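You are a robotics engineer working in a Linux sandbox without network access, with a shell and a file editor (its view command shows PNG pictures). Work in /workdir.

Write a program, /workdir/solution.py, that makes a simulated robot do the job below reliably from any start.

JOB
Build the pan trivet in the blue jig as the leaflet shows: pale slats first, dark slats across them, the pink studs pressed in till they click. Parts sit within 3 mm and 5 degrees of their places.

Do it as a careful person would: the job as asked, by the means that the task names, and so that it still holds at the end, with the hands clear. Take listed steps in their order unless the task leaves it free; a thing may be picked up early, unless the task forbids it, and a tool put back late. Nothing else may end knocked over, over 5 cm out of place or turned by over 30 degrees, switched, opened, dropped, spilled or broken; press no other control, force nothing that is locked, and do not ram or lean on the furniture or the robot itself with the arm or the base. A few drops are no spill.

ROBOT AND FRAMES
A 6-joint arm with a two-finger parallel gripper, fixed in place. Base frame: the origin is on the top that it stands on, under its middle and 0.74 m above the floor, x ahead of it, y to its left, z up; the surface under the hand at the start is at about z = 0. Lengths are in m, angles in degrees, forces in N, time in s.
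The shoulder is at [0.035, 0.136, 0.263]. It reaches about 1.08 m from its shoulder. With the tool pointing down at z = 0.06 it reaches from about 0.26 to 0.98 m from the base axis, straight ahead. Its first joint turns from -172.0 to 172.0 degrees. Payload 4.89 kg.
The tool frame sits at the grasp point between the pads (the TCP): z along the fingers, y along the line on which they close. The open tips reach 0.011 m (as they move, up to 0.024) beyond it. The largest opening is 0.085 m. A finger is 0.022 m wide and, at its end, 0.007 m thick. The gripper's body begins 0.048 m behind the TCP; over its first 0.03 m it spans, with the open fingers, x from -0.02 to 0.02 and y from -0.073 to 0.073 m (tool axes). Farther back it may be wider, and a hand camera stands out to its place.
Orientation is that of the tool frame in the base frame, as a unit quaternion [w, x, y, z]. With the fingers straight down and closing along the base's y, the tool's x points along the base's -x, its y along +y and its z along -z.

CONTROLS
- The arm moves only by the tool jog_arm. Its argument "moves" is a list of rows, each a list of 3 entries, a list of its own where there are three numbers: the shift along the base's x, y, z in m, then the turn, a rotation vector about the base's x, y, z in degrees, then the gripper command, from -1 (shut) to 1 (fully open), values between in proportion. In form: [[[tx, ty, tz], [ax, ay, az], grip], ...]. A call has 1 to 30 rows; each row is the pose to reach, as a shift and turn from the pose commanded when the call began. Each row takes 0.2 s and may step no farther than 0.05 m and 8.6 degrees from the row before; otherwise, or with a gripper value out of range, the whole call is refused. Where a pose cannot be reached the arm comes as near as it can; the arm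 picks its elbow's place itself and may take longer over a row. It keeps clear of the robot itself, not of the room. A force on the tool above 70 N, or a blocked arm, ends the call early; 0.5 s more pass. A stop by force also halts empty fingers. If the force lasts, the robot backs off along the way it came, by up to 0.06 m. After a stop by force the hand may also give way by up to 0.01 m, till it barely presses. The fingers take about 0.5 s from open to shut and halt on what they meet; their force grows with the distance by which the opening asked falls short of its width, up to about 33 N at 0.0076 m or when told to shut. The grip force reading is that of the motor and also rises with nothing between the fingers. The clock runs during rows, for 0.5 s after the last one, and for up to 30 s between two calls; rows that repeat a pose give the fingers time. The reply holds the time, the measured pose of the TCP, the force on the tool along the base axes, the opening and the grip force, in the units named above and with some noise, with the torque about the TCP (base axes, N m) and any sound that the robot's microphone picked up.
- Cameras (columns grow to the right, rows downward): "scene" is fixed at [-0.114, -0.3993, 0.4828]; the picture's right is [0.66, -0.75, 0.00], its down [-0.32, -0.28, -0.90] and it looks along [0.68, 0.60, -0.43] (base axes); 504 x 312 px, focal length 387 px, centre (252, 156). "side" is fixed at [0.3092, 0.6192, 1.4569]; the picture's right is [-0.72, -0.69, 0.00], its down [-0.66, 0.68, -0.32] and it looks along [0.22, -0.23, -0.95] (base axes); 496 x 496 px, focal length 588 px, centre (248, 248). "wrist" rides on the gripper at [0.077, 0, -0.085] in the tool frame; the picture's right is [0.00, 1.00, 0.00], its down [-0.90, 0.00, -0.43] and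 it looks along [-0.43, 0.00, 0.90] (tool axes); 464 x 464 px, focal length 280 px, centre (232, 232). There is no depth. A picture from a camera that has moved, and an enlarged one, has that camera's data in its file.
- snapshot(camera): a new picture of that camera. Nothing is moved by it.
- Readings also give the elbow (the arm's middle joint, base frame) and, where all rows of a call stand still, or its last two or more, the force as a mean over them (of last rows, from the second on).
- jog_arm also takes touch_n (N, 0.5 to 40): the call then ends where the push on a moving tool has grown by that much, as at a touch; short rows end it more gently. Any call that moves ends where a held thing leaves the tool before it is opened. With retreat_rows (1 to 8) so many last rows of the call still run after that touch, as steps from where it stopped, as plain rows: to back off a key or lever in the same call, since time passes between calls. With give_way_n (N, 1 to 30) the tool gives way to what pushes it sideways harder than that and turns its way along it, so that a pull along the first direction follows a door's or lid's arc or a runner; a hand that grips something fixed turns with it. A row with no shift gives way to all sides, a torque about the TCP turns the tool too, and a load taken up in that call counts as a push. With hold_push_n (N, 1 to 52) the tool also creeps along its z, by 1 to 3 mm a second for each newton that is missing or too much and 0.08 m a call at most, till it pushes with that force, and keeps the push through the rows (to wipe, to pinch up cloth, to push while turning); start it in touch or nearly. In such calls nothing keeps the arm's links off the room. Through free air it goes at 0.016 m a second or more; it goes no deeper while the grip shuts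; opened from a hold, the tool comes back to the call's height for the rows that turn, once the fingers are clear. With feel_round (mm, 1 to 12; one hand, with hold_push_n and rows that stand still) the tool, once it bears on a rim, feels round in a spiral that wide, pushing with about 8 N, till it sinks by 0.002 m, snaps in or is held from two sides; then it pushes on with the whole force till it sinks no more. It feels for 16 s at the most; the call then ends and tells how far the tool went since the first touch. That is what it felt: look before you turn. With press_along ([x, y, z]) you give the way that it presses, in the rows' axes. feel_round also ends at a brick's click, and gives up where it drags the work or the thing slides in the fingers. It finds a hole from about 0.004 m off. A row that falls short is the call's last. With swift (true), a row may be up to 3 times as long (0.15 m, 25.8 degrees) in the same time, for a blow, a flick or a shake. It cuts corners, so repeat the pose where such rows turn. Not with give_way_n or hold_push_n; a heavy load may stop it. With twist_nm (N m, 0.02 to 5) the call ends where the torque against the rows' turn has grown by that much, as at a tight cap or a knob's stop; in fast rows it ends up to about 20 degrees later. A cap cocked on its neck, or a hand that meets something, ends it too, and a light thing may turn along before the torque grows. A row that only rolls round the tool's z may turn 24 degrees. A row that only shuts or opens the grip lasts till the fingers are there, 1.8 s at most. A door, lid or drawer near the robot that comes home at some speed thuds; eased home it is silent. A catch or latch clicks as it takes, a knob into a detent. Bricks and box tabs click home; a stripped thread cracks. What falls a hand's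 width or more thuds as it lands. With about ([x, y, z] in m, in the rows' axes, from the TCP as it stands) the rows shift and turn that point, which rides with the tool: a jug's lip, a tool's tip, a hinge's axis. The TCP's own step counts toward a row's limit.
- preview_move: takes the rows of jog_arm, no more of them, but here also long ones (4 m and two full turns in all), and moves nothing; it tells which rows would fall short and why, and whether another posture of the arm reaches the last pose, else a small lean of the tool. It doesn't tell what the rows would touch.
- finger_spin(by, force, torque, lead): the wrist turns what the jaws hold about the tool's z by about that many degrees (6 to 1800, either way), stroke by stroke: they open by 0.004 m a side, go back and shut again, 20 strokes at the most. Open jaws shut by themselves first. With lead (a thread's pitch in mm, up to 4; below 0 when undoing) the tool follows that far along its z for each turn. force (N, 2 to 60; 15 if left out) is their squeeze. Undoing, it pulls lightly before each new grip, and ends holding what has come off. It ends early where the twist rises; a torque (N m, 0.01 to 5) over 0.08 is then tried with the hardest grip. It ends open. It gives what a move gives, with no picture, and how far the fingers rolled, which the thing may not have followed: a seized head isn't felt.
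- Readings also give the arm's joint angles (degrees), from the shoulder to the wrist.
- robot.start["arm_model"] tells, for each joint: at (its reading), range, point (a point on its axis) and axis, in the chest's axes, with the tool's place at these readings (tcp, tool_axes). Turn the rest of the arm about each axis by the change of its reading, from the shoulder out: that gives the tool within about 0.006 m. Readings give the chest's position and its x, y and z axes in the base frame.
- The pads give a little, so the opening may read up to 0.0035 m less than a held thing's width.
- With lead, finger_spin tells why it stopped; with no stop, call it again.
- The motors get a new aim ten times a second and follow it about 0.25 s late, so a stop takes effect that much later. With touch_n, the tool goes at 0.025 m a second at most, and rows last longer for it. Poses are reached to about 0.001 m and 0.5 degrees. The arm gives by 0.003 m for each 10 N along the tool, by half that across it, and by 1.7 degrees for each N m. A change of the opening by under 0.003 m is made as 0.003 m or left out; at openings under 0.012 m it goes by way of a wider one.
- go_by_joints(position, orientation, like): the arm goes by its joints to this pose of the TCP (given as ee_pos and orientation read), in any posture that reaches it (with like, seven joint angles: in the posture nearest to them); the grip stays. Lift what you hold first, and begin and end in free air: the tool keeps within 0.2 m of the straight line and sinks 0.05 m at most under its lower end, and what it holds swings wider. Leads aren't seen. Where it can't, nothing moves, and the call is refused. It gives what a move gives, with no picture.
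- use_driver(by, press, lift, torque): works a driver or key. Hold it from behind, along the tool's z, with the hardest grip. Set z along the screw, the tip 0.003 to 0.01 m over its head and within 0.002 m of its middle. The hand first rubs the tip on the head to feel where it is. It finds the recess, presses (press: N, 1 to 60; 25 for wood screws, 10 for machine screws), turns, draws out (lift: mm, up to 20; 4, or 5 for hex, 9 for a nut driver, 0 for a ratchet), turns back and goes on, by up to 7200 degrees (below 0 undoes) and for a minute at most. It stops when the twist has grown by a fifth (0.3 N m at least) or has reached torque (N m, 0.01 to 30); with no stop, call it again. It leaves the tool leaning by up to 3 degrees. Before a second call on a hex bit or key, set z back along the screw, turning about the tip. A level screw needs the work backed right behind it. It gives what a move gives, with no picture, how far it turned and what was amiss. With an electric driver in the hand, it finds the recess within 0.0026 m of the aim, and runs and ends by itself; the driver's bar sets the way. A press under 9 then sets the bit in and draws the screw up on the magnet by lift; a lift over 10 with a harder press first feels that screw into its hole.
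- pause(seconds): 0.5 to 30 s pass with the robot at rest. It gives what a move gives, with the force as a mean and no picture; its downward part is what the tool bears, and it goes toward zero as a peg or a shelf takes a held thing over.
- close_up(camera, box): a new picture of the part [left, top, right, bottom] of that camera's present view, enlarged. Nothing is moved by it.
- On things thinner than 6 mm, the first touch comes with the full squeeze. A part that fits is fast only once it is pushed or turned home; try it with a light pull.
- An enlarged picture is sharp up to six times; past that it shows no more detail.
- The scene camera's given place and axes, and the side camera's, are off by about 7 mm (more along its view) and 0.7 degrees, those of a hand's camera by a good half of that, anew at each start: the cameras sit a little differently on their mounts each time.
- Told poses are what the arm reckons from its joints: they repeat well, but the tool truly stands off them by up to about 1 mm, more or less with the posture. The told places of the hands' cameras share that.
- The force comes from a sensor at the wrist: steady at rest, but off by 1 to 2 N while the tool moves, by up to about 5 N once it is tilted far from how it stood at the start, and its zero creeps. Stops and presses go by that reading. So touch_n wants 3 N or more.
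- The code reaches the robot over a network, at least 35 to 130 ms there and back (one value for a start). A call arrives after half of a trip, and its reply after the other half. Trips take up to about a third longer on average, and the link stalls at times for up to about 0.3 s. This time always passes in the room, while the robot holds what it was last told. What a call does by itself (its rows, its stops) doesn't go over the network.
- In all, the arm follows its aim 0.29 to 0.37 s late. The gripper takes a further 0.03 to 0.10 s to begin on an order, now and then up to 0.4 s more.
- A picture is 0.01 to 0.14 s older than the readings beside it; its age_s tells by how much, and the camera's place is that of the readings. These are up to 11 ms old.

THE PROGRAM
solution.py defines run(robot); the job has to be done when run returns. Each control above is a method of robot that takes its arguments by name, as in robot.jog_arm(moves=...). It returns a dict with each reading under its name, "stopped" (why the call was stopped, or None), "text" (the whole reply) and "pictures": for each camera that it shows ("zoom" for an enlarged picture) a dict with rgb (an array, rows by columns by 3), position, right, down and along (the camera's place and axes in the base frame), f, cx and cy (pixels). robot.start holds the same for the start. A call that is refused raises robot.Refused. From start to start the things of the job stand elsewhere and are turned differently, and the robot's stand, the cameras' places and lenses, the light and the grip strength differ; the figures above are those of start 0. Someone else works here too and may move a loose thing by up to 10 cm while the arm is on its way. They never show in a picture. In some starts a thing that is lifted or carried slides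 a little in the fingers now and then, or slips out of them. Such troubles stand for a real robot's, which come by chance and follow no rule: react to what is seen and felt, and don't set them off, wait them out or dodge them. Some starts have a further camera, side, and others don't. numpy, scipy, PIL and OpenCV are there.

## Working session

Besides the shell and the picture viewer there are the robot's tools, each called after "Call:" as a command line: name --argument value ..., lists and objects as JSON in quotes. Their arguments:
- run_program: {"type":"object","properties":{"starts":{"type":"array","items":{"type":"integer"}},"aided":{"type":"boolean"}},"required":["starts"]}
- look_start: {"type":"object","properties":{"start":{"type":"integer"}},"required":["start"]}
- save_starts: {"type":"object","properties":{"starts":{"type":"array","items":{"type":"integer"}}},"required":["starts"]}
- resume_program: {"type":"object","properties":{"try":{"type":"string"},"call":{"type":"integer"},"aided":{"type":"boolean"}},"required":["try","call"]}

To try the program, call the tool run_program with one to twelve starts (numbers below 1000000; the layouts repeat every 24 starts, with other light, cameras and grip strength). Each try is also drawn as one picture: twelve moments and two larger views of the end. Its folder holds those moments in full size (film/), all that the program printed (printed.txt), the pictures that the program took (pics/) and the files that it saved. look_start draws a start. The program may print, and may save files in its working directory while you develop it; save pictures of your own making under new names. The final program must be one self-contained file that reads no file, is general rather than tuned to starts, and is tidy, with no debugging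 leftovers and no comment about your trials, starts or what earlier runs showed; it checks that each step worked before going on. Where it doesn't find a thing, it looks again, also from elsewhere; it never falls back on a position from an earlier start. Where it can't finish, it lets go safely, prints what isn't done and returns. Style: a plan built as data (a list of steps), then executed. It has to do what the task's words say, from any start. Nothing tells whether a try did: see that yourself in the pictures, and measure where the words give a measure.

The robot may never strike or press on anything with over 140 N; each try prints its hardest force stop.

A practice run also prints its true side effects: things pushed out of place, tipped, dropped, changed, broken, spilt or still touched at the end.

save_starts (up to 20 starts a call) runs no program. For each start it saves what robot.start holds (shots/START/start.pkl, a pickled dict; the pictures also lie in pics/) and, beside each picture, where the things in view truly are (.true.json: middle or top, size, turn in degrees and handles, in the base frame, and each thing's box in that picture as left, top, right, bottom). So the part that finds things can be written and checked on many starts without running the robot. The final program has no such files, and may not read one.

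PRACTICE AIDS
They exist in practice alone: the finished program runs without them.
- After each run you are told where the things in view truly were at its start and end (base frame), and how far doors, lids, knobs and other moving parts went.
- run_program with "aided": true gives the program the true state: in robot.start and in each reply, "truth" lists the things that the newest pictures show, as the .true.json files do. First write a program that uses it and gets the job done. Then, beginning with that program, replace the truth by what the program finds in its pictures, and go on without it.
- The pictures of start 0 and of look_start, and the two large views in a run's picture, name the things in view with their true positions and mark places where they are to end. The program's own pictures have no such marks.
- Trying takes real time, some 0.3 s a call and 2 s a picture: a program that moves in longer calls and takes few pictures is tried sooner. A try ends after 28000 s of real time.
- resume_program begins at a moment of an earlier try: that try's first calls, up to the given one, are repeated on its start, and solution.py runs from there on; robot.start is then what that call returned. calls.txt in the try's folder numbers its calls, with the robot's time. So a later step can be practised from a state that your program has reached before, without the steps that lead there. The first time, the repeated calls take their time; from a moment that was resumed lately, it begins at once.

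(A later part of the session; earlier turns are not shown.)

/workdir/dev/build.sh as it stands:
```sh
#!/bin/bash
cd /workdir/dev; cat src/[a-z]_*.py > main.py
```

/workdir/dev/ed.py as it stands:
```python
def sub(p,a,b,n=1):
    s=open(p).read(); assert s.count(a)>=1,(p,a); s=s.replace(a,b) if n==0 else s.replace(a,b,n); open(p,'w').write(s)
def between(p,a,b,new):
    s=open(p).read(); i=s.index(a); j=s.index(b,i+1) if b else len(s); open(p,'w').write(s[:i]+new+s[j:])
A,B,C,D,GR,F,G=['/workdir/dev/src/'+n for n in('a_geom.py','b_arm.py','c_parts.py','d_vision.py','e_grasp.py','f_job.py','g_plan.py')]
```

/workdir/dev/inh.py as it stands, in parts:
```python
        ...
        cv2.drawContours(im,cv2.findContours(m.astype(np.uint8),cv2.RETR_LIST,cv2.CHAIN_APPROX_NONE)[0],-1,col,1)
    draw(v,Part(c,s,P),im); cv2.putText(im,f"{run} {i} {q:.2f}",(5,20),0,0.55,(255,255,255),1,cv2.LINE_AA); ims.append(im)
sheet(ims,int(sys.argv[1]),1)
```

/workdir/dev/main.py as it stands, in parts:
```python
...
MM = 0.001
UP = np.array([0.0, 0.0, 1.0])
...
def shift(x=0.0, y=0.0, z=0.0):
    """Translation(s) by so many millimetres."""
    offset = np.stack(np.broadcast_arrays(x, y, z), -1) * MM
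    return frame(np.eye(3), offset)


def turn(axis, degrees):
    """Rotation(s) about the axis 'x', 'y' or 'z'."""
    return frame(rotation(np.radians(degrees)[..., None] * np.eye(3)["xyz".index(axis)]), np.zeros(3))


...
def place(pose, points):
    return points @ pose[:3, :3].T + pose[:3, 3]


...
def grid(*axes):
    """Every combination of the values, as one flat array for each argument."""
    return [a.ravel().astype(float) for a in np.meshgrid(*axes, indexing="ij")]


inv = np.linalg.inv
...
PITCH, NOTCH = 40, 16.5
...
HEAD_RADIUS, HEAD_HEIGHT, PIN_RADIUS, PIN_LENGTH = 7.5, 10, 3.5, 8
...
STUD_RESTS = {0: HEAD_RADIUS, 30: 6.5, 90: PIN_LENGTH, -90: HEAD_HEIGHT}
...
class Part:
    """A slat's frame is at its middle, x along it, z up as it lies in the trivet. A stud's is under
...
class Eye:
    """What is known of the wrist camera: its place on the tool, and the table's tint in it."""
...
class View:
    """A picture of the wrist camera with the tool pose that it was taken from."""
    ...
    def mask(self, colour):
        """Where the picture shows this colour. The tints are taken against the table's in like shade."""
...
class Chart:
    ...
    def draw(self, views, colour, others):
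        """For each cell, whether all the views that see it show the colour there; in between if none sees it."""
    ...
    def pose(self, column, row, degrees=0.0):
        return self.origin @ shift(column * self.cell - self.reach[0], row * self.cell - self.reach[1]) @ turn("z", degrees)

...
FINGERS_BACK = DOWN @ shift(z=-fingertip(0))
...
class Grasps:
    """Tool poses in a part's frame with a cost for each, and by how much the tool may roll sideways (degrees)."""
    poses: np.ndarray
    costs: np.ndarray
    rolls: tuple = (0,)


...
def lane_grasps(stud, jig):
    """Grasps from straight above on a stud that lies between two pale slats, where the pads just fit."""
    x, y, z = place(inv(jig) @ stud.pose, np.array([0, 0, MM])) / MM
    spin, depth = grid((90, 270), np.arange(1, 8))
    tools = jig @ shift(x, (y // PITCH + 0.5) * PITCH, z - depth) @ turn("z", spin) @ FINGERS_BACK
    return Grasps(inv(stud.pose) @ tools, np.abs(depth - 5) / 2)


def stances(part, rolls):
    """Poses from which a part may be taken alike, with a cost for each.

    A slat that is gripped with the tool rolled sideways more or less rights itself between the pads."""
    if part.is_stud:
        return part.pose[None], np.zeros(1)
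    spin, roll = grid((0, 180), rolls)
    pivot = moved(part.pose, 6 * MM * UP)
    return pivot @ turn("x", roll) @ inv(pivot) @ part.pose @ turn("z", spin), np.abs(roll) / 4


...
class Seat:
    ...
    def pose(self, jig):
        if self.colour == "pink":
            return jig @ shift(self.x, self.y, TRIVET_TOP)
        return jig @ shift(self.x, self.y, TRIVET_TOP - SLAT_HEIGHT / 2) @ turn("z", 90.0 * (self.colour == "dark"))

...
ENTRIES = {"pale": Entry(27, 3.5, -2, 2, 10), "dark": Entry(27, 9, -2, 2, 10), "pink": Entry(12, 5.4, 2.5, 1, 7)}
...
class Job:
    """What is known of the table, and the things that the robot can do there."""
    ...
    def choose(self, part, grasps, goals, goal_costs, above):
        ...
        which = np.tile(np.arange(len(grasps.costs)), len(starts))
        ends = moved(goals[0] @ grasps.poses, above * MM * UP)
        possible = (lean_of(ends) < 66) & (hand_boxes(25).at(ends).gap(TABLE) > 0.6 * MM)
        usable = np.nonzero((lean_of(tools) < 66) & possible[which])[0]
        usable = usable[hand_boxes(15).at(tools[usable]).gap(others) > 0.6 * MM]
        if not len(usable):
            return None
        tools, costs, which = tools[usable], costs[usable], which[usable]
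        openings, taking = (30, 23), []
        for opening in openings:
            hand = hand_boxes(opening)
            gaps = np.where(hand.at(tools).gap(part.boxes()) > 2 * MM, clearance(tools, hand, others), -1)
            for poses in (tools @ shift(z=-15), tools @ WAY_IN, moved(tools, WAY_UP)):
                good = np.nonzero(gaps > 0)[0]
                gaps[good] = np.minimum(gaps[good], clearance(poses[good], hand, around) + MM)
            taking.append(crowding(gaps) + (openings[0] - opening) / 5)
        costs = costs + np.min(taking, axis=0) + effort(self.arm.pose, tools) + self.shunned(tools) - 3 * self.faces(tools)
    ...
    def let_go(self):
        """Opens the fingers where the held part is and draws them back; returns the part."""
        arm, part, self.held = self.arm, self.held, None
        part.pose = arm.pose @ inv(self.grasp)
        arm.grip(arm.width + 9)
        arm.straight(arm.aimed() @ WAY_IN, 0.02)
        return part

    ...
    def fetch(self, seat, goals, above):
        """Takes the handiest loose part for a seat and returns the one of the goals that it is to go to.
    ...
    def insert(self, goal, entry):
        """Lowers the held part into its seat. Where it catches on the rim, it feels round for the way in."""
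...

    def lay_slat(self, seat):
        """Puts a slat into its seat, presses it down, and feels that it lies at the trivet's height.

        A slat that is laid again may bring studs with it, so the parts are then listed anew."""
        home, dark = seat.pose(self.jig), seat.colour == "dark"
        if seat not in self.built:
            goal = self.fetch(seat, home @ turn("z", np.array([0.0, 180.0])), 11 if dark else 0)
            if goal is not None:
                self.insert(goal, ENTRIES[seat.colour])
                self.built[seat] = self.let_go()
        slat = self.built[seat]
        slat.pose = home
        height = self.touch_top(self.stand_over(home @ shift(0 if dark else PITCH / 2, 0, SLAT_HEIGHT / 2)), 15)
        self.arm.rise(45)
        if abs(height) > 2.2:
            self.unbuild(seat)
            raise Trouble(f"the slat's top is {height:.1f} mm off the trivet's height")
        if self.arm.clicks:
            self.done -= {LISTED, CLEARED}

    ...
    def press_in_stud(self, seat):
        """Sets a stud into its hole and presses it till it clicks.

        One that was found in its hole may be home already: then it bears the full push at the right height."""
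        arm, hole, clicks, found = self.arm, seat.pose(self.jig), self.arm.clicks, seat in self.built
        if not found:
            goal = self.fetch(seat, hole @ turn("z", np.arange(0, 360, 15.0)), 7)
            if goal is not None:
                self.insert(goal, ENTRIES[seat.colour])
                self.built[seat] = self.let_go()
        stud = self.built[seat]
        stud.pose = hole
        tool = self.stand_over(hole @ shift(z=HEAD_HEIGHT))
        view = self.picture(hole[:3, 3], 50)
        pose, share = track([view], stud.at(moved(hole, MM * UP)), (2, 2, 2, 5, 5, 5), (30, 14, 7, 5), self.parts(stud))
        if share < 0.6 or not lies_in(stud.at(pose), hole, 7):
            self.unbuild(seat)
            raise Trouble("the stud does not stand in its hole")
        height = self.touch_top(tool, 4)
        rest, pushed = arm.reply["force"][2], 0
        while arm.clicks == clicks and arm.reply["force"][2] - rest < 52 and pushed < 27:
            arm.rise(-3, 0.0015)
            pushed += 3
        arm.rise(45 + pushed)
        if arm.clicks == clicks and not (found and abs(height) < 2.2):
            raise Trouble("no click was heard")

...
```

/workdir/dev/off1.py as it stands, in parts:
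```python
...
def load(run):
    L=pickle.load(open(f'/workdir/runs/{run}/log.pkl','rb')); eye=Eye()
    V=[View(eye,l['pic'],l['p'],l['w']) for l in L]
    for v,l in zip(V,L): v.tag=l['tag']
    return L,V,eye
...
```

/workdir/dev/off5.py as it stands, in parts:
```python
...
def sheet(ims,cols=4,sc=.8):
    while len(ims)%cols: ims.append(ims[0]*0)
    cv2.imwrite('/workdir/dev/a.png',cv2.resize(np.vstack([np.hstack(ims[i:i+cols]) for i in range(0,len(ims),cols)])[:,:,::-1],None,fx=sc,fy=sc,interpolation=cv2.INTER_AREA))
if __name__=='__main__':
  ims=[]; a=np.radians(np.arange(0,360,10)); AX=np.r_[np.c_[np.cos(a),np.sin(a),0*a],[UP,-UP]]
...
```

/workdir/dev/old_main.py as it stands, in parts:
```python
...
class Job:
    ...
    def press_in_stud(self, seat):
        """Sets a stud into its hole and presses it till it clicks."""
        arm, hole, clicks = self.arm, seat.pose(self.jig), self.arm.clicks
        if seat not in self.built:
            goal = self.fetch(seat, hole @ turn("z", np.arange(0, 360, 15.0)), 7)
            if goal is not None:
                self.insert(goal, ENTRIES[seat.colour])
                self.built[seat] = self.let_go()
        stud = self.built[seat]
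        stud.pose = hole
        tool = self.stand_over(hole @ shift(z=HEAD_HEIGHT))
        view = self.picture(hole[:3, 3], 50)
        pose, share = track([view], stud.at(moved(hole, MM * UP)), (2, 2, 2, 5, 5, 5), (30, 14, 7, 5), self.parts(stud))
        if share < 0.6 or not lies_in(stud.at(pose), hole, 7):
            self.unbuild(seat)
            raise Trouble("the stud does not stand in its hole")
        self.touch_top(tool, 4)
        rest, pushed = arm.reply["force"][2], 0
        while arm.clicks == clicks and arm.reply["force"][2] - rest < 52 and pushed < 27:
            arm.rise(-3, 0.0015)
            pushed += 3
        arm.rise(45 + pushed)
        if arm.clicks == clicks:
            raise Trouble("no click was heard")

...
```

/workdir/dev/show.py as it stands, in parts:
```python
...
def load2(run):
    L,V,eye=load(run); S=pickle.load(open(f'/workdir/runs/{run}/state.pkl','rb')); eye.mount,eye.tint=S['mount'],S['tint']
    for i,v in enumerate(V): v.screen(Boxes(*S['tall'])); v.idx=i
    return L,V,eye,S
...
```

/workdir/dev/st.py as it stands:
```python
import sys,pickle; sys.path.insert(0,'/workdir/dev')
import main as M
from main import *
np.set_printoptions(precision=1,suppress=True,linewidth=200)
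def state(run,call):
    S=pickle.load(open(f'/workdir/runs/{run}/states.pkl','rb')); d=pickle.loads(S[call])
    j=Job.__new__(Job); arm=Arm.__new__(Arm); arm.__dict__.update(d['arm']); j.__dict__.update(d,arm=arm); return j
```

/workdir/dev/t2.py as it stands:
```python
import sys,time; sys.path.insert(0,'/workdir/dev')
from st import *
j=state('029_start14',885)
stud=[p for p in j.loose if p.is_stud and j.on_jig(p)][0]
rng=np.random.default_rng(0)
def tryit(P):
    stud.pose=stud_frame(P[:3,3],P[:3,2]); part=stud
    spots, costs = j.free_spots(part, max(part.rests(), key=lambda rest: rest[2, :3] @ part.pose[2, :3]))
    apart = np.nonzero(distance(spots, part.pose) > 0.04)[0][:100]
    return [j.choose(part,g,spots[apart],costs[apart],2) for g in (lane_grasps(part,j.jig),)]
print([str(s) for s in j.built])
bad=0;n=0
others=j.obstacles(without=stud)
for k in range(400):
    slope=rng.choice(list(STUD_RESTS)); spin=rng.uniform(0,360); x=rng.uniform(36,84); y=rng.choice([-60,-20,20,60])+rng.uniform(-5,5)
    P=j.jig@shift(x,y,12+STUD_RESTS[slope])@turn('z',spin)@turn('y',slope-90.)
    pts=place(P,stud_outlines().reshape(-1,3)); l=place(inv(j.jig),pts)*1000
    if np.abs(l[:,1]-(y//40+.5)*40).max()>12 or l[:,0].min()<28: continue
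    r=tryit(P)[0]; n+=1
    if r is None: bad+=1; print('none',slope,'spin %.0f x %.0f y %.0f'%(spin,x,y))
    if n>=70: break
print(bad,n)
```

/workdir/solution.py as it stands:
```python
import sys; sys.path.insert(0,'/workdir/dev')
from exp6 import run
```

```bash
cd /workdir/dev; cat > e1.py <<'E'
from ed import *
sub(GR,'''    """Tool poses in a part's frame with a cost for each, and by how much the tool may roll sideways (degrees)."""
    poses: np.ndarray
    costs: np.ndarray
    rolls: tuple = (0,)
''','''    """Tool poses in a part's frame with a cost for each, by how much the tool may roll sideways (degrees),
    and the openings that it may come with (mm)."""
    poses: np.ndarray
    costs: np.ndarray
    rolls: tuple = (0,)
    openings: tuple = (30, 23)
''')
between(GR,'    x, y, z = place(inv(jig) @ stud.pose','def stances','''    (x, y, _), (_, _, z) = place(inv(jig) @ stud.pose, np.outer([1, HEAD_HEIGHT / 2], UP) * MM) / MM
    spin, depth = grid((90, 270), np.arange(0, 8))
    tools = jig @ shift(x, (y // PITCH + 0.5) * PITCH, z - depth) @ turn("z", spin) @ FINGERS_BACK
    return Grasps(inv(stud.pose) @ tools, np.abs(depth - 5) / 2, openings=(36, 30, 23))


''')
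sub(F,'openings, taking = (30, 23), []','openings, taking = grasps.openings, []')
E
python3 e1.py; ./build.sh; cd ..; python3 dev/t2.py
```

```text
['long pale slat at (0, 0)', 'long pale slat at (0, 40)', 'long pale slat at (0, -40)', 'short pale slat at (0, 80)', 'short pale slat at (0, -80)', 'long dark slat at (0, 0)', 'stud at (0, 60)', 'long dark slat at (-40, 0)', 'stud at (-40, 60)', 'stud at (0, -60)', 'short dark slat at (-80, 0)']
none -90 spin 320 x 47 y -19
none -90 spin 287 x 47 y -24
none -90 spin 242 x 46 y -16
none -90 spin 328 x 38 y -17
none -90 spin 299 x 36 y -21
none -90 spin 261 x 40 y -61
none -90 spin 46 x 40 y 56
7 70
```

```bash
cd /workdir/dev; sed -i 's/grid((90, 270), np.arange(0, 8))/grid((90, 270), np.arange(-2, 8))/' src/e_grasp.py; ./build.sh; cd ..; python3 dev/t2.py | tail -4; sed -n 536,556p runs/029_start14/trace.txt | cut -c1-160; grep -c . runs/029_start23/trace.txt; grep -B12 -A6 "TROUBLE" runs/029_start23/trace.txt | cut -c1-180
```

```text
['long pale slat at (0, 0)', 'long pale slat at (0, 40)', 'long pale slat at (0, -40)', 'short pale slat at (0, 80)', 'short pale slat at (0, -80)', 'long dark slat at (0, 0)', 'stud at (0, 60)', 'long dark slat at (-40, 0)', 'stud at (-40, 60)', 'stud at (0, -60)', 'short dark slat at (-80, 0)']
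0 70
STEP find the loose parts t1902 real1476 call 1035
    parts [288, 289, 290, 291, 292] pi0(61,-60,17)0 pi0(40,68,7)0 pi0(41,-62,7)0
STEP press in the stud at (40, 60) t1918 real1486 call 1045
    examined 294 ('pink', 0) [  39.6   60.7   34.    -0.7   -0.2 -144.7] z [0. 0. 1.] True True
    track 295 press_in_stud<carry_out<run pink 0 d [-0.4  0.6 -0.5  1.9  0.2 -1.6] q1.00 at [39.6 60.6 34.5]
    t1934 touch_top<press_in_stud<carry_out err [ 0.5 -0.4  8.4] F [ 0.2 -0.3  0. ] w0.0 stopped in row 13: the force on the tool changed by as much as was ask 
TROUBLE no click was heard call 1062
STEP find the loose parts t1948 real1514 call 1062
    parts [296, 297, 298, 299, 300] pi0(63,-60,27)0 pi0(41,-60,39)0
STEP press in the stud at (40, 60) t1964 real1523 call 1072
    track 301 press_in_stud<carry_out<run pink 0 d [ 0.5  1.1 -0.6 -0.  -1.3 -0.3] q1.00 at [40.5 61.1 34.4]
    t1971 touch_top<press_in_stud<carry_out err [ 0.6 -0.5  8.4] F [ 0.3 -0.2  0.3] w0.0 stopped in row 12: the force on the tool changed by as much as was ask 
STEP press in the stud at (40, -60) t1984 real1544 call 1085
    examined 303 ('pink', 0) [  40.8  -58.8   33.9   -0.2   -0.1 -121.7] z [0. 0. 1.] True True
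    track 304 press_in_stud<carry_out<run pink 0 d [ 0.7  0.9 -0.5  1.8  0.2  0.1] q1.00 at [ 40.7 -59.1  34.5]
    t1998 touch_top<press_in_stud<carry_out err [ 0.5 -0.7  8.5] F [ 0.2 -0.1  0. ] w0.0 stopped in row 13: the force on the tool changed by as much as was ask 
TROUBLE no click was heard call 1102
STEP find the loose parts t2011 real1572 call 1102
    parts [305, 306, 307, 308, 309] pi0(62,-60,27)0
STEP press in the stud at (40, -60) t2028 real1583 call 1113
    track 310 press_in_stud<carry_out<run pink 0 d [ 0.8  1.1  0.   0.2 -0.8  2. ] q1.00 at [ 40.8 -58.9  35. ]
496
STEP find the jig t0 real0 call 0
STEP map the table t4 real4 call 3
STEP find the loose parts t55 real37 call 31
    parts [2, 3, 4, 5, 6] pa210(-171,82,11)1 da210(275,49,11)1 da210(411,-44,11)1 da130(163,-16,11)1 da130(327,51,11)1 da210(228,51,11)1 pa130(-228,27,11)1 pa210(-326,106,11)0 pa21
STEP clear the jig of stray studs t55 real68 call 31
STEP lay the long pale slat at (0, 0) t55 real68 call 31
    choose pale open 30 lean 0/0 camup 0.0 tip [-20.   0.  -3.] t0.0
    track 15 take<fetch<lay_slat pale 210 d [-0.3 -0.6  0.   0.1 -0.   0. ] q0.99 at [-170.7   81.7   11.1]
    choose pale open 30 lean 0/0 camup 0.0 tip [-20.   0.  -3.] t0.1
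    t80 take<fetch<lay_slat err [-0.  -0.3 -0.5] F [0.1 0.1 0.4] w30.0  
    t81 grip<take<fetch err [-0.1  0.   0. ] F [ 0.6  0.2 -0.1] w15.8  
    t82 take<fetch<lay_slat err [-0.5  0.1 -1.1] F [ 0.4 -0.2 -0.6] w0.0 stopped in row 5: the held thing left the tool; the commanded pose is  
TROUBLE the part slipped out of the fingers call 37
STEP find the loose parts t82 real82 call 37
    parts [16, 17, 18, 19, 20] da210(275,49,11)1 da210(411,-44,11)1 da130(163,-16,11)1 da130(327,51,11)1 da210(228,51,11)1 pa130(-228,27,11)1 pa210(-326,106,11)0 pa210(-274,74,11)0
STEP clear the jig of stray studs t95 real93 call 48
STEP lay the long pale slat at (0, 0) t95 real93 call 48
    choose pale open 30 lean 0/0 camup -0.0 tip [-20.   0.  -3.] t0.1
    track 21 take<fetch<lay_slat pale 210 d [ 0.9 -0.4  0.1  0.1  0.   0. ] q0.96 at [-173.    81.1   11.3]
    choose pale open 30 lean 0/0 camup -0.0 tip [-20.   0.  -3.] t0.0
    t106 take<fetch<lay_slat err [0.2 0.2 0.2] F [ 0.7 -0.5 -0.3] w30.0  
    t108 grip<take<fetch err [0.  0.  0.1] F [ 0.3  0.  -0.1] w15.8  
    t112 travel<insert<lay_slat err [-0.   0.  -0.7] F [-0.1  0.  -0.1] w0.0 stopped in row 12: the held thing left the tool; the commanded pose is 
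    TRAVEL the part slipped out of the fingers goal [ 540.7 -278.7   80.9  -68.6 -166.4   -0. ] is [ 540.7 -278.7   80.2   68.4  166.5    0.2] ang 0.2 q [-44.1  28.6 114.4 143.   9
TROUBLE the part slipped out of the fingers call 55
STEP find the loose parts t112 real105 call 55
    parts [22, 23, 24, 25, 26] da210(275,49,11)1 da210(411,-44,11)1 da130(163,-16,11)1 da130(327,51,11)1 da210(228,51,11)1 pa130(-228,27,11)1 pa210(-326,106,11)0 pa210(-274,74,11)0
STEP clear the jig of stray studs t128 real120 call 66
STEP lay the long pale slat at (0, 0) t128 real120 call 66
    examined 28 ('pale', 210) [ -30.9    0.    25.5   -1.4 -102.9  143.8] z [ 0.  -0.9  0.3] True True
    choose None pale [-30.9   0.   25.5]
```

```bash
cd /workdir/dev; cat > e1.py <<'E'
from ed import *
sub(F,'''        arm, hole, clicks, found = self.arm, seat.pose(self.jig), self.arm.clicks, seat in self.built
        if not found:
            goal = self.fetch(seat, hole @ turn("z", np.arange(0, 360, 15.0)), 7)
            if goal is not None:
                self.insert(goal, ENTRIES[seat.colour])
                self.built[seat] = self.let_go()
        stud = self.built[seat]
''','''        arm, hole, clicks = self.arm, seat.pose(self.jig), self.arm.clicks
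        found = not self.fill(seat, np.arange(0, 360, 15.0), 7)
        stud = self.built[seat]
''')
sub(F,'''        if seat not in self.built:
            goal = self.fetch(seat, home @ turn("z", np.array([0.0, 180.0])), 11 if dark else 0)
            if goal is not None:
                self.insert(goal, ENTRIES[seat.colour])
                self.built[seat] = self.let_go()
        slat = self.built[seat]
        slat.pose = home
''','''        self.fill(seat, np.array([0.0, 180.0]), 11 if dark else 0)
''')
sub(F,'''        stud = self.built[seat]
        stud.pose = hole
''','''        stud = self.built[seat]
''')
sub(F,'''    def lay_slat(''','''    def fill(self, seat, spins, above):
        """Sets a part into a seat, turned by any of these angles; tells whether the seat was empty till now."""
        home = seat.pose(self.jig)
        goal = None if seat in self.built else self.fetch(seat, home @ turn("z", spins), above)
        if goal is not None:
            self.insert(goal, ENTRIES[seat.colour])
            self.built[seat] = self.let_go()
        self.built[seat].pose = home
        return goal is not None

    def lay_slat(''')
E
python3 e1.py; ./build.sh; cd ..; printf "import sys; sys.path.insert(0,'/workdir/dev')\nfrom hooks import run\n" > solution.py; cat dev/sum.sh; awk 'length>125' dev/main.py | wc -l
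```

```text
#!/bin/bash
# short summary of runs: dev/sum.sh 019
for d in /workdir/runs/$1_*; do echo "== $(basename $d) $(grep -a '^END' $d/trace.txt) feel=$(grep -ac 'sank\|feel' $d/trace.txt)"; cut -c1-170 $d/printed.txt | uniq -c; done
6
```

Call:
run_program --starts '[42,45,37,38,47,28,31,27]'

```text
start 42: the program ran to its end; ended at 689 s after 367 calls; force stops 0; side effects: none; picture: runs/030_start42/film.png
truly, at the start (base frame, m): long pale slat middle [0.498, -0.033, 0.011], turned 43.0 degrees; short pale slat middle [0.443, -0.017, 0.011], turned 54.0 degrees; long pale slat middle [0.419, 0.038, 0.011], turned 42.0 degrees; long pale slat middle [0.399, 0.097, 0.011], turned 45.0 degrees; short pale slat middle [0.318, 0.122, 0.011], turned 64.0 degrees; short dark slat middle [0.69, -0.311, 0.011], turned 46.0 degrees; long dark slat middle [0.789, -0.331, 0.011], turned 44.0 degrees; long dark slat middle [0.839, -0.329, 0.011], turned 45.0 degrees; short dark slat middle [0.915, -0.356, 0.011], turned 42.0 degrees; long dark slat middle [0.877, -0.485, 0.011], turned 37.0 degrees; silicone stud middle [0.27, -0.248, 0.008], turned 149.0 degrees; silicone stud middle [0.336, -0.074, 0.013], turned -45.0 degrees; silicone stud middle [0.65, -0.034, 0.008], turned 178.0 degrees; silicone stud middle [0.523, -0.397, 0.008], turned -24.0 degrees; silicone stud middle [0.704, -0.442, 0.013], turned -45.0 degrees; silicone stud middle [0.71, -0.524, 0.008], turned 111.0 degrees
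truly, at the end (base frame, m): long pale slat middle [0.591, -0.187, 0.023], turned -45.0 degrees; short pale slat middle [0.647, -0.131, 0.023], turned 135.0 degrees; long pale slat middle [0.619, -0.159, 0.023], turned -45.0 degrees; long pale slat middle [0.563, -0.216, 0.023], turned -45.0 degrees; short pale slat middle [0.534, -0.244, 0.023], turned -45.0 degrees; short dark slat middle [0.647, -0.244, 0.023], turned 45.0 degrees; long dark slat middle [0.591, -0.187, 0.023], turned 45.0 degrees; long dark slat middle [0.619, -0.216, 0.023], turned 45.0 degrees; short dark slat middle [0.534, -0.131, 0.023], turned 45.0 degrees; long dark slat middle [0.562, -0.159, 0.023], turned 45.0 degrees; silicone stud middle [0.52, -0.201, 0.035], turned -133.0 degrees; silicone stud middle [0.605, -0.117, 0.035], turned 6.0 degrees; silicone stud middle [0.633, -0.145, 0.035], turned -147.0 degrees; silicone stud middle [0.548, -0.23, 0.035], turned 49.0 degrees; silicone stud middle [0.662, -0.173, 0.035], turned -45.0 degrees; silicone stud middle [0.577, -0.258, 0.035], turned 35.0 degrees
the trivet is built

start 45: the program ran to its end; ended at 860 s after 411 calls; force stops 0; side effects: none; picture: runs/030_start45/film.png
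truly, at the start (base frame, m): long pale slat middle [0.506, -0.126, 0.011], turned 51.0 degrees; short pale slat middle [0.55, -0.003, 0.011], turned 49.0 degrees; long pale slat middle [0.498, 0.039, 0.011], turned 46.0 degrees; long pale slat middle [0.422, 0.051, 0.011], turned 47.0 degrees; short pale slat middle [0.413, 0.124, 0.011], turned 45.0 degrees; short dark slat middle [0.692, -0.384, 0.011], turned 27.0 degrees; long dark slat middle [0.825, -0.334, 0.011], turned 49.0 degrees; long dark slat middle [0.869, -0.377, 0.011], turned 43.0 degrees; short dark slat middle [0.852, -0.452, 0.011], turned 41.0 degrees; long dark slat middle [0.964, -0.391, 0.011], turned 45.0 degrees; silicone stud middle [0.334, 0.047, 0.008], turned -28.0 degrees; silicone stud middle [0.371, -0.11, 0.013], turned -45.0 degrees; silicone stud middle [0.419, -0.312, 0.008], turned 112.0 degrees; silicone stud middle [0.504, -0.429, 0.008], turned -157.0 degrees; silicone stud middle [0.739, -0.477, 0.013], turned -45.0 degrees; silicone stud middle [0.979, -0.483, 0.008], turned 67.0 degrees
truly, at the end (base frame, m): long pale slat middle [0.625, -0.223, 0.023], turned -45.0 degrees; short pale slat middle [0.682, -0.166, 0.023], turned -45.0 degrees; long pale slat middle [0.653, -0.195, 0.023], turned 135.0 degrees; long pale slat middle [0.597, -0.251, 0.023], turned 135.0 degrees; short pale slat middle [0.569, -0.279, 0.023], turned -45.0 degrees; short dark slat middle [0.683, -0.279, 0.023], turned 45.0 degrees; long dark slat middle [0.625, -0.223, 0.023], turned 45.0 degrees; long dark slat middle [0.654, -0.251, 0.023], turned 45.0 degrees; short dark slat middle [0.569, -0.166, 0.023], turned 45.0 degrees; long dark slat middle [0.597, -0.194, 0.023], turned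 45.0 degrees; silicone stud middle [0.555, -0.237, 0.035], turned -124.0 degrees; silicone stud middle [0.696, -0.208, 0.035], turned -73.0 degrees; silicone stud middle [0.639, -0.152, 0.035], turned -133.0 degrees; silicone stud middle [0.583, -0.266, 0.035], turned -139.0 degrees; silicone stud middle [0.668, -0.181, 0.035], turned -61.0 degrees; silicone stud middle [0.612, -0.293, 0.035], turned 31.0 degrees
lay the long pale slat at (0, 40): the part is not where it was
the trivet is built

start 37: the program ran to its end; ended at 827 s after 421 calls; force stops 0; side effects: none; picture: runs/030_start37/film.png
truly, at the start (base frame, m): long pale slat middle [0.424, -0.201, 0.011], turned 42.0 degrees; short pale slat middle [0.48, -0.049, 0.011], turned 50.0 degrees; long pale slat middle [0.408, -0.051, 0.011], turned 45.0 degrees; long pale slat middle [0.418, 0.014, 0.011], turned 42.0 degrees; short pale slat middle [0.225, -0.054, 0.011], turned 25.0 degrees; short dark slat middle [0.73, -0.33, 0.011], turned 56.0 degrees; long dark slat middle [0.752, -0.395, 0.011], turned 41.0 degrees; long dark slat middle [0.791, -0.446, 0.011], turned 50.0 degrees; short dark slat middle [0.785, -0.514, 0.011], turned 49.0 degrees; long dark slat middle [0.818, -0.566, 0.011], turned 57.0 degrees; silicone stud middle [0.408, 0.096, 0.008], turned 54.0 degrees; silicone stud middle [0.301, -0.18, 0.013], turned -45.0 degrees; silicone stud middle [0.504, -0.403, 0.008], turned 114.0 degrees; silicone stud middle [0.599, -0.434, 0.008], turned 173.0 degrees; silicone stud middle [0.668, -0.548, 0.013], turned -45.0 degrees; silicone stud middle [0.893, -0.442, 0.008], turned 107.0 degrees
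truly, at the end (base frame, m): long pale slat middle [0.555, -0.293, 0.023], turned -45.0 degrees; short pale slat middle [0.612, -0.236, 0.023], turned 135.0 degrees; long pale slat middle [0.583, -0.264, 0.023], turned -45.0 degrees; long pale slat middle [0.527, -0.321, 0.023], turned 135.0 degrees; short pale slat middle [0.499, -0.349, 0.023], turned -45.0 degrees; short dark slat middle [0.612, -0.35, 0.023], turned 45.0 degrees; long dark slat middle [0.555, -0.293, 0.023], turned 45.0 degrees; long dark slat middle [0.583, -0.322, 0.023], turned 45.0 degrees; short dark slat middle [0.498, -0.237, 0.023], turned 45.0 degrees; long dark slat middle [0.527, -0.264, 0.023], turned 45.0 degrees; silicone stud middle [0.485, -0.307, 0.035], turned 10.0 degrees; silicone stud middle [0.569, -0.222, 0.035], turned 12.0 degrees; silicone stud middle [0.597, -0.251, 0.035], turned -123.0 degrees; silicone stud middle [0.626, -0.279, 0.035], turned -75.0 degrees; silicone stud middle [0.513, -0.336, 0.035], turned -41.0 degrees; silicone stud middle [0.541, -0.364, 0.035], turned 75.0 degrees
the trivet is built

start 38: the program ran to its end; ended at 860 s after 418 calls; force stops 0; side effects: none; picture: runs/030_start38/film.png
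truly, at the start (base frame, m): long pale slat middle [0.322, -0.328, 0.011], turned -6.0 degrees; short pale slat middle [0.306, -0.256, 0.011], turned -1.0 degrees; long pale slat middle [0.418, -0.214, 0.011], turned -1.0 degrees; long pale slat middle [0.326, -0.178, 0.011], turned 0.0 degrees; short pale slat middle [0.227, -0.109, 0.011], turned -23.0 degrees; short dark slat middle [0.303, -0.657, 0.011], turned -1.0 degrees; long dark slat middle [0.35, -0.724, 0.011], turned 2.0 degrees; long dark slat middle [0.329, -0.769, 0.011], turned 5.0 degrees; short dark slat middle [0.31, -0.819, 0.011], turned -8.0 degrees; long dark slat middle [0.342, -0.877, 0.011], turned -8.0 degrees; silicone stud middle [0.471, -0.138, 0.008], turned 96.0 degrees; silicone stud middle [0.185, -0.24, 0.013], turned -90.0 degrees; silicone stud middle [0.154, -0.619, 0.008], turned 74.0 degrees; silicone stud middle [0.13, -0.358, 0.008], turned 154.0 degrees; silicone stud middle [0.185, -0.76, 0.013], turned -90.0 degrees; silicone stud middle [0.347, -0.946, 0.008], turned 53.0 degrees
truly, at the end (base frame, m): long pale slat middle [0.285, -0.5, 0.023], turned -90.0 degrees; short pale slat middle [0.365, -0.5, 0.023], turned -90.0 degrees; long pale slat middle [0.325, -0.5, 0.023], turned 90.0 degrees; long pale slat middle [0.245, -0.5, 0.023], turned -90.0 degrees; short pale slat middle [0.205, -0.5, 0.023], turned -90.0 degrees; short dark slat middle [0.285, -0.58, 0.023], turned 0.0 degrees; long dark slat middle [0.286, -0.501, 0.023], turned 0.0 degrees; long dark slat middle [0.285, -0.54, 0.023], turned 0.0 degrees; short dark slat middle [0.286, -0.42, 0.023], turned 0.0 degrees; long dark slat middle [0.286, -0.46, 0.023], turned 0.0 degrees; silicone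 stud middle [0.226, -0.46, 0.035], turned 46.0 degrees; silicone stud middle [0.346, -0.46, 0.035], turned -46.0 degrees; silicone stud middle [0.346, -0.501, 0.035], turned -179.0 degrees; silicone stud middle [0.226, -0.501, 0.035], turned 68.0 degrees; silicone stud middle [0.345, -0.54, 0.035], turned -94.0 degrees; silicone stud middle [0.225, -0.541, 0.035], turned 11.0 degrees
lay the long pale slat at (0, -40): the part slipped out of the fingers
lay the short pale slat at (0, -80): the part slipped out of the fingers
the trivet is built

start 47: the program ran to its end; ended at 790 s after 390 calls; force stops 0; side effects: none; picture: runs/030_start47/film.png
truly, at the start (base frame, m): long pale slat middle [0.492, -0.115, 0.011], turned 53.0 degrees; short pale slat middle [0.413, -0.113, 0.011], turned 36.0 degrees; long pale slat middle [0.411, -0.05, 0.011], turned 47.0 degrees; long pale slat middle [0.397, 0.01, 0.011], turned 44.0 degrees; short pale slat middle [0.192, -0.103, 0.011], turned 16.0 degrees; short dark slat middle [0.66, -0.42, 0.011], turned 34.0 degrees; long dark slat middle [0.752, -0.419, 0.011], turned 40.0 degrees; long dark slat middle [0.785, -0.453, 0.011], turned 45.0 degrees; short dark slat middle [0.823, -0.489, 0.011], turned 43.0 degrees; long dark slat middle [0.815, -0.615, 0.011], turned 44.0 degrees; silicone stud middle [0.384, 0.094, 0.008], turned 154.0 degrees; silicone stud middle [0.3, -0.18, 0.013], turned -45.0 degrees; silicone stud middle [0.598, -0.103, 0.008], turned -110.0 degrees; silicone stud middle [0.429, -0.519, 0.008], turned -146.0 degrees; silicone stud middle [0.668, -0.548, 0.013], turned -45.0 degrees; silicone stud middle [0.808, -0.562, 0.008], turned -6.0 degrees
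truly, at the end (base frame, m): long pale slat middle [0.555, -0.294, 0.023], turned 135.0 degrees; short pale slat middle [0.612, -0.237, 0.023], turned 135.0 degrees; long pale slat middle [0.583, -0.265, 0.023], turned 135.0 degrees; long pale slat middle [0.527, -0.322, 0.023], turned -45.0 degrees; short pale slat middle [0.499, -0.35, 0.023], turned -45.0 degrees; short dark slat middle [0.612, -0.35, 0.023], turned 45.0 degrees; long dark slat middle [0.555, -0.294, 0.023], turned 45.0 degrees; long dark slat middle [0.583, -0.322, 0.023], turned 45.0 degrees; short dark slat middle [0.499, -0.237, 0.023], turned 45.0 degrees; long dark slat middle [0.527, -0.265, 0.023], turned 45.0 degrees; silicone stud middle [0.485, -0.308, 0.035], turned 73.0 degrees; silicone stud middle [0.569, -0.223, 0.035], turned 6.0 degrees; silicone stud middle [0.598, -0.251, 0.035], turned -116.0 degrees; silicone stud middle [0.513, -0.336, 0.035], turned -137.0 degrees; silicone stud middle [0.626, -0.28, 0.035], turned -39.0 degrees; silicone stud middle [0.541, -0.364, 0.035], turned 48.0 degrees
lay the long pale slat at (0, 0): the part is not where it was
the trivet is built

start 28: the program ran to its end; ended at 867 s after 431 calls; force stops 0; side effects: none; picture: runs/030_start28/film.png
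truly, at the start (base frame, m): long pale slat middle [0.337, -0.226, 0.011], turned -9.0 degrees; short pale slat middle [0.295, -0.175, 0.011], turned 0.0 degrees; long pale slat middle [0.369, -0.132, 0.011], turned -6.0 degrees; long pale slat middle [0.384, 0.057, 0.011], turned -169.0 degrees; short pale slat middle [0.313, -0.017, 0.011], turned -4.0 degrees; short dark slat middle [0.372, -0.553, 0.011], turned 22.0 degrees; long dark slat middle [0.344, -0.636, 0.011], turned 5.0 degrees; long dark slat middle [0.356, -0.684, 0.011], turned 5.0 degrees; short dark slat middle [0.311, -0.746, 0.011], turned 16.0 degrees; long dark slat middle [0.245, -0.809, 0.011], turned 7.0 degrees; silicone stud middle [0.446, -0.288, 0.008], turned 137.0 degrees; silicone stud middle [0.128, -0.543, 0.008], turned -119.0 degrees; silicone stud middle [0.185, -0.66, 0.013], turned -90.0 degrees; silicone stud middle [0.123, -0.731, 0.008], turned 73.0 degrees; leaflet middle [0.592, -0.421, 0.133], turned -95.0 degrees
truly, at the end (base frame, m): long pale slat middle [0.285, -0.4, 0.023], turned -90.0 degrees; short pale slat middle [0.365, -0.4, 0.023], turned -90.0 degrees; long pale slat middle [0.325, -0.4, 0.023], turned -90.0 degrees; long pale slat middle [0.245, -0.4, 0.023], turned 90.0 degrees; short pale slat middle [0.205, -0.4, 0.023], turned -90.0 degrees; short dark slat middle [0.285, -0.48, 0.023], turned 0.0 degrees; long dark slat middle [0.285, -0.4, 0.023], turned 0.0 degrees; long dark slat middle [0.285, -0.44, 0.023], turned 0.0 degrees; short dark slat middle [0.285, -0.32, 0.023], turned 0.0 degrees; long dark slat middle [0.284, -0.361, 0.023], turned 0.0 degrees; silicone stud middle [0.224, -0.361, 0.035], turned 2.0 degrees; silicone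 stud middle [0.225, -0.4, 0.035], turned -45.0 degrees; silicone stud middle [0.345, -0.4, 0.035], turned 101.0 degrees; silicone stud middle [0.344, -0.361, 0.035], turned -156.0 degrees; silicone stud middle [0.345, -0.44, 0.035], turned -92.0 degrees; silicone stud middle [0.225, -0.44, 0.035], turned -120.0 degrees
lay the long pale slat at (0, 0): the part is not where it was
press in the stud at (0, -60): the stud does not stand in its hole
the trivet is built

start 31: the program ran to its end; ended at 2224 s after 1204 calls; force stops 0; side effects: none; picture: runs/030_start31/film.png
truly, at the start (base frame, m): long pale slat middle [0.502, -0.028, 0.011], turned 45.0 degrees; short pale slat middle [0.524, 0.042, 0.011], turned 46.0 degrees; long pale slat middle [0.441, 0.054, 0.011], turned 50.0 degrees; long pale slat middle [0.396, 0.078, 0.011], turned 45.0 degrees; short pale slat middle [0.213, 0.058, 0.011], turned -145.0 degrees; short dark slat middle [0.75, -0.255, 0.011], turned 40.0 degrees; long dark slat middle [0.774, -0.321, 0.011], turned 39.0 degrees; long dark slat middle [0.817, -0.365, 0.011], turned 42.0 degrees; short dark slat middle [0.837, -0.4, 0.011], turned 43.0 degrees; long dark slat middle [0.865, -0.431, 0.011], turned 42.0 degrees; silicone stud middle [0.254, -0.135, 0.008], turned 155.0 degrees; silicone stud middle [0.336, -0.074, 0.013], turned -45.0 degrees; silicone stud middle [0.628, 0.018, 0.008], turned -80.0 degrees; silicone stud middle [0.515, -0.313, 0.008], turned 151.0 degrees; silicone stud middle [0.588, -0.464, 0.008], turned 148.0 degrees; silicone stud middle [1.029, -0.358, 0.008], turned 134.0 degrees
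truly, at the end (base frame, m): long pale slat middle [0.59, -0.188, 0.023], turned 135.0 degrees; short pale slat middle [0.647, -0.131, 0.023], turned 135.0 degrees; long pale slat middle [0.619, -0.159, 0.023], turned 135.0 degrees; long pale slat middle [0.562, -0.216, 0.023], turned -45.0 degrees; short pale slat middle [0.534, -0.244, 0.023], turned 135.0 degrees; short dark slat middle [0.646, -0.244, 0.023], turned 45.0 degrees; long dark slat middle [0.591, -0.187, 0.023], turned 45.0 degrees; long dark slat middle [0.619, -0.216, 0.023], turned 45.0 degrees; short dark slat middle [0.534, -0.131, 0.023], turned 45.0 degrees; long dark slat middle [0.562, -0.16, 0.023], turned 45.0 degrees; silicone stud middle [0.254, -0.135, 0.008], turned 155.0 degrees; silicone stud middle [0.336, -0.074, 0.013], turned -45.0 degrees; silicone stud middle [0.628, 0.018, 0.008], turned -80.0 degrees; silicone stud middle [0.515, -0.313, 0.008], turned 151.0 degrees; silicone stud middle [0.588, -0.464, 0.008], turned 148.0 degrees; silicone stud middle [1.029, -0.358, 0.008], turned 134.0 degrees
he stud at (40, 60): the part is not where it was
press in the stud at (40, 60): the part is not where it was
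press in the stud at (40, 60): the part is not where it was
press in the stud at (40, 60): the part is not where it was
press in the stud at (40, 60): the part is not where it was
press in the stud at (40, 60): the part is not where it was
press in the stud at (-40, 60): the part is not where it was
press in the stud at (-40, 60): the part is not where it was
press in the stud at (-40, 60): the part is not where it was
press in the stud at (-40, 60): the part is not where it was
press in the stud at (-40, 60): the part is not where it was
press in the stud at (-40, 60): the part is not where it was
press in the stud at (-40, 60): the part is not where it was
press in the stud at (-40, 60): the part is not where it was
press in the stud at (0, -60): the part is not where it was
press in the stud at (0, -60): the part is not where it was
press in the stud at (0, -60): the part is not where it was
press in the stud at (0, -60): the part is not where it was
press in the stud at (0, -60): the part is not where it was
press in the stud at (0, -60): the part is not where it was
press in the stud at (0, -60): the part is not where it was
press in the stud at (0, -60): the part is not where it was
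press in the stud at (40, -60): the part is not where it was
press in the stud at (40, -60): the part is not where it was
press in the stud at (40, -60): the part is not where it was
press in the stud at (40, -60): the part is not where it was
press in the stud at (40, -60): the part is not where it was
press in the stud at (40, -60): the part is not where it was
press in the stud at (40, -60): the part is not where it was
press in the stud at (40, -60): the part is not where it was
press in the stud at (-40, -60): the part is not where it was
press in the stud at (-40, -60): the part is not where it was
press in the stud at (-40, -60): the part is not where it was
press in the stud at (-40, -60): the part is not where it was
press in the stud at (-40, -60): the part is not where it was
press in the stud at (-40, -60): the part is not where it was
press in the stud at (-40, -60): the part is not where it was
press in the stud at (-40, -60): the part is not where it was
not done: press in the stud at (0, 60); press in the stud at (40, 60); press in the stud at (-40, 60); press in the stud at (0, -60); press in the stud at (40, -60); press in the stud at (-40, -60)

start 27: the program ran to its end; ended at 722 s after 373 calls; force stops 0; side effects: none; picture: runs/030_start27/film.png
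truly, at the start (base frame, m): long pale slat middle [0.453, -0.172, 0.011], turned 50.0 degrees; short pale slat middle [0.463, -0.082, 0.011], turned 33.0 degrees; long pale slat middle [0.444, -0.029, 0.011], turned 43.0 degrees; long pale slat middle [0.415, 0.011, 0.011], turned 47.0 degrees; short pale slat middle [0.323, 0.01, 0.011], turned 26.0 degrees; short dark slat middle [0.746, -0.369, 0.011], turned 44.0 degrees; long dark slat middle [0.781, -0.389, 0.011], turned 43.0 degrees; long dark slat middle [0.827, -0.422, 0.011], turned 43.0 degrees; short dark slat middle [0.843, -0.464, 0.011], turned 40.0 degrees; long dark slat middle [0.92, -0.537, 0.011], turned 88.0 degrees; silicone stud middle [0.308, -0.209, 0.008], turned -109.0 degrees; silicone stud middle [0.336, -0.145, 0.013], turned -45.0 degrees; silicone stud middle [0.564, -0.064, 0.008], turned -38.0 degrees; silicone stud middle [0.522, -0.459, 0.008], turned 179.0 degrees; silicone stud middle [0.703, -0.513, 0.013], turned -45.0 degrees; silicone stud middle [0.813, -0.621, 0.008], turned -56.0 degrees
truly, at the end (base frame, m): long pale slat middle [0.59, -0.259, 0.023], turned -45.0 degrees; short pale slat middle [0.647, -0.202, 0.023], turned 135.0 degrees; long pale slat middle [0.619, -0.23, 0.023], turned 135.0 degrees; long pale slat middle [0.562, -0.287, 0.023], turned -45.0 degrees; short pale slat middle [0.534, -0.315, 0.023], turned -45.0 degrees; short dark slat middle [0.647, -0.315, 0.023], turned 45.0 degrees; long dark slat middle [0.59, -0.258, 0.023], turned 45.0 degrees; long dark slat middle [0.618, -0.288, 0.023], turned 45.0 degrees; short dark slat middle [0.534, -0.202, 0.023], turned 45.0 degrees; long dark slat middle [0.562, -0.23, 0.023], turned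 -135.0 degrees; silicone stud middle [0.576, -0.33, 0.035], turned -138.0 degrees; silicone stud middle [0.604, -0.188, 0.035], turned -64.0 degrees; silicone stud middle [0.633, -0.216, 0.035], turned -134.0 degrees; silicone stud middle [0.548, -0.301, 0.035], turned -136.0 degrees; silicone stud middle [0.661, -0.245, 0.035], turned -15.0 degrees; silicone stud middle [0.519, -0.273, 0.035], turned 36.0 degrees
the trivet is built
```

```bash
cd /workdir; awk '/press in the stud/{n++} n>=1' runs/030_start31/trace.txt | cut -c1-200 | head -24; grep -n "TROUBLE" runs/030_start31/trace.txt | head -3; grep -B8 "TROUBLE the stud does not" runs/030_start28/trace.txt | cut -c1-200
```

```text
STEP press in the stud at (0, 60) t778 real750 call 362
    examined 113 ('pink', 0) [-117.1  170.9    7.5  -27.6  -87.   -27.6] z [ 1. -0. -0.] True True
    choose None pink [-117.1  170.9    7.5]
    choose pink open 30 lean 8/8 camup -0.1 tip [-2.   0.   3.3] t4.2
    track 114 take<restage<fetch pink 0 d [-0.  0.  0.  0.  0. -0.] q0.00 at [-117.1  170.9    7.5]
TROUBLE the part is not where it was call 366
STEP find the loose parts t789 real761 call 366
    parts [115, 116, 117, 118, 119] pi0(-274,-200,7)0 pi0(-260,-100,17)0 pi0(-121,172,7)0 pi0(431,188,7)0 pi0(37,-142,7)0 pi0(195,-197,7)0
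STEP clear the jig of stray studs t811 real774 call 378
STEP press in the stud at (0, 60) t811 real774 call 378
    examined 120 ('pink', 0) [  34.8 -142.5    7.5 -118.7  -16.8 -118.6] z [ 1.  0. -0.] True True
    choose pink open 23 lean 45/45 camup 0.7 tip [1.5 0.  4.3] t0.0
    track 121 take<fetch<fill pink 0 d [ 0. -0.  0. -0.  0.  0.] q0.00 at [  34.8 -142.5    7.5]
TROUBLE the part is not where it was call 383
STEP find the loose parts t820 real780 call 383
    parts [122, 123, 124, 125, 126] pi0(432,188,7)0 pi0(196,-198,7)0 pi0(37,-142,7)0 pi0(-263,-104,7)0 pi0(-120,172,7)0 pi0(-273,-201,7)0
STEP clear the jig of stray studs t842 real793 call 395
STEP press in the stud at (0, 60) t842 real793 call 395
    examined 128 ('pink', 0) [-259.7  -99.4   12.     0.2   -1.    22.1] z [ 0. -0.  1.] True True
    choose pink open 30 lean 14/15 camup 0.2 tip [-4.3 -2.5  4.8] t0.0
    track 129 take<fetch<fill pink 0 d [-0. -0.  0. -0. -0.  0.] q0.00 at [-259.7  -99.4   12. ]
TROUBLE the part is not where it was call 401
STEP find the loose parts t854 real803 call 401
    parts [130, 131, 132, 133, 134] pi0(37,-142,7)0 pi0(-274,-201,7)0 pi0(-261,-102,7)0 pi0(432,187,7)0 pi0(-121,173,7)0 pi0(195,-197,7)0
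6:TROUBLE there is no free way for the arm call 44
19:TROUBLE the part slipped out of the fingers call 77
63:TROUBLE the part slipped out of the fingers call 166
    track 63 take<fetch<fill pink 0 d [ 0.  -0.2 -1.7 -0.1  0.   0. ] q1.00 at [-195.7   60.5    7.5]
    choose pink open 30 lean 45/45 camup -0.7 tip [1.5 0.  4.3] t0.0
    t625 take<fetch<fill err [-0.6 -0.6 -0.3] F [-1.1  0.4 -1.5] w29.9  
    t626 grip<take<fetch err [ 0.   0.  -0.1] F [-1.1  0.3 -1.3] w14.3  
    track 64 look_in_hand<insert<fill pink 0 d [ 0.4 -0.3 -0.1 -0.  -0.1 -0. ] q0.77 at [  1.2 -59.9  55.5]
    t638 insert<fill<press_in_stud err [ 0.8 -0.4  2.3] F [-1.5  1.1  0.4] w14.3 stopped in row 11: the force on the tool changed by as much as was ask 
    t639 grip<let_go<fill err [-0.1  0.  -0.1] F [-1.4  0.8  0.4] w23.9  
    track 65 press_in_stud<carry_out<run pink 0 d [-2.5  3.4  2.2 12.3  9.9 -4. ] q0.41 at [ -2.5 -56.6  37.2]
TROUBLE the stud does not stand in its hole call 325
```

```bash
cd /workdir; cat > dev/t2.py <<'E'
import sys; sys.path.insert(0,'/workdir/dev')
import pickle,numpy as np,cv2
from main import *
from off5 import draw,sheet
def one(run,idx):
    L=pickle.load(open(f'/workdir/runs/{run}/log.pkl','rb')); S=pickle.load(open(f'/workdir/runs/{run}/state.pkl','rb')); eye=Eye(S['mount'],S['tint']); print(S['tint']); out=[]
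    for i in idx:
        l=L[i]; v=View(eye,l['pic'],l['p'],l['w']); im=l['pic']['rgb'].copy(); m=v.mask('pink')
        cv2.drawContours(im,cv2.findContours(m.astype(np.uint8),cv2.RETR_LIST,cv2.CHAIN_APPROX_NONE)[0],-1,(255,255,0),1)
        c,s,P0,P,q,w=l['fits'][-1]; draw(v,Part(c,s,P0),im,(0,0,255)); draw(v,Part(c,s,P),im); cv2.putText(im,f'{i} {q:.2f}',(5,20),0,.6,(0,255,255),1); out.append(im)
    return out
if __name__=='__main__':
    ims=[]
    for a in sys.argv[3:]:
        r,i=a.split(':'); ims+=one(r,[int(k) for k in i.split(',')])
    sheet(ims,int(sys.argv[1]),float(sys.argv[2]))
E
cp dev/t2.py dev/pk.py; python3 dev/pk.py 4 0.7 030_start31:113,114,120,121,129 030_start28:63,64,65
```

```text
[-0. -0.]
[-0.  0.]
```

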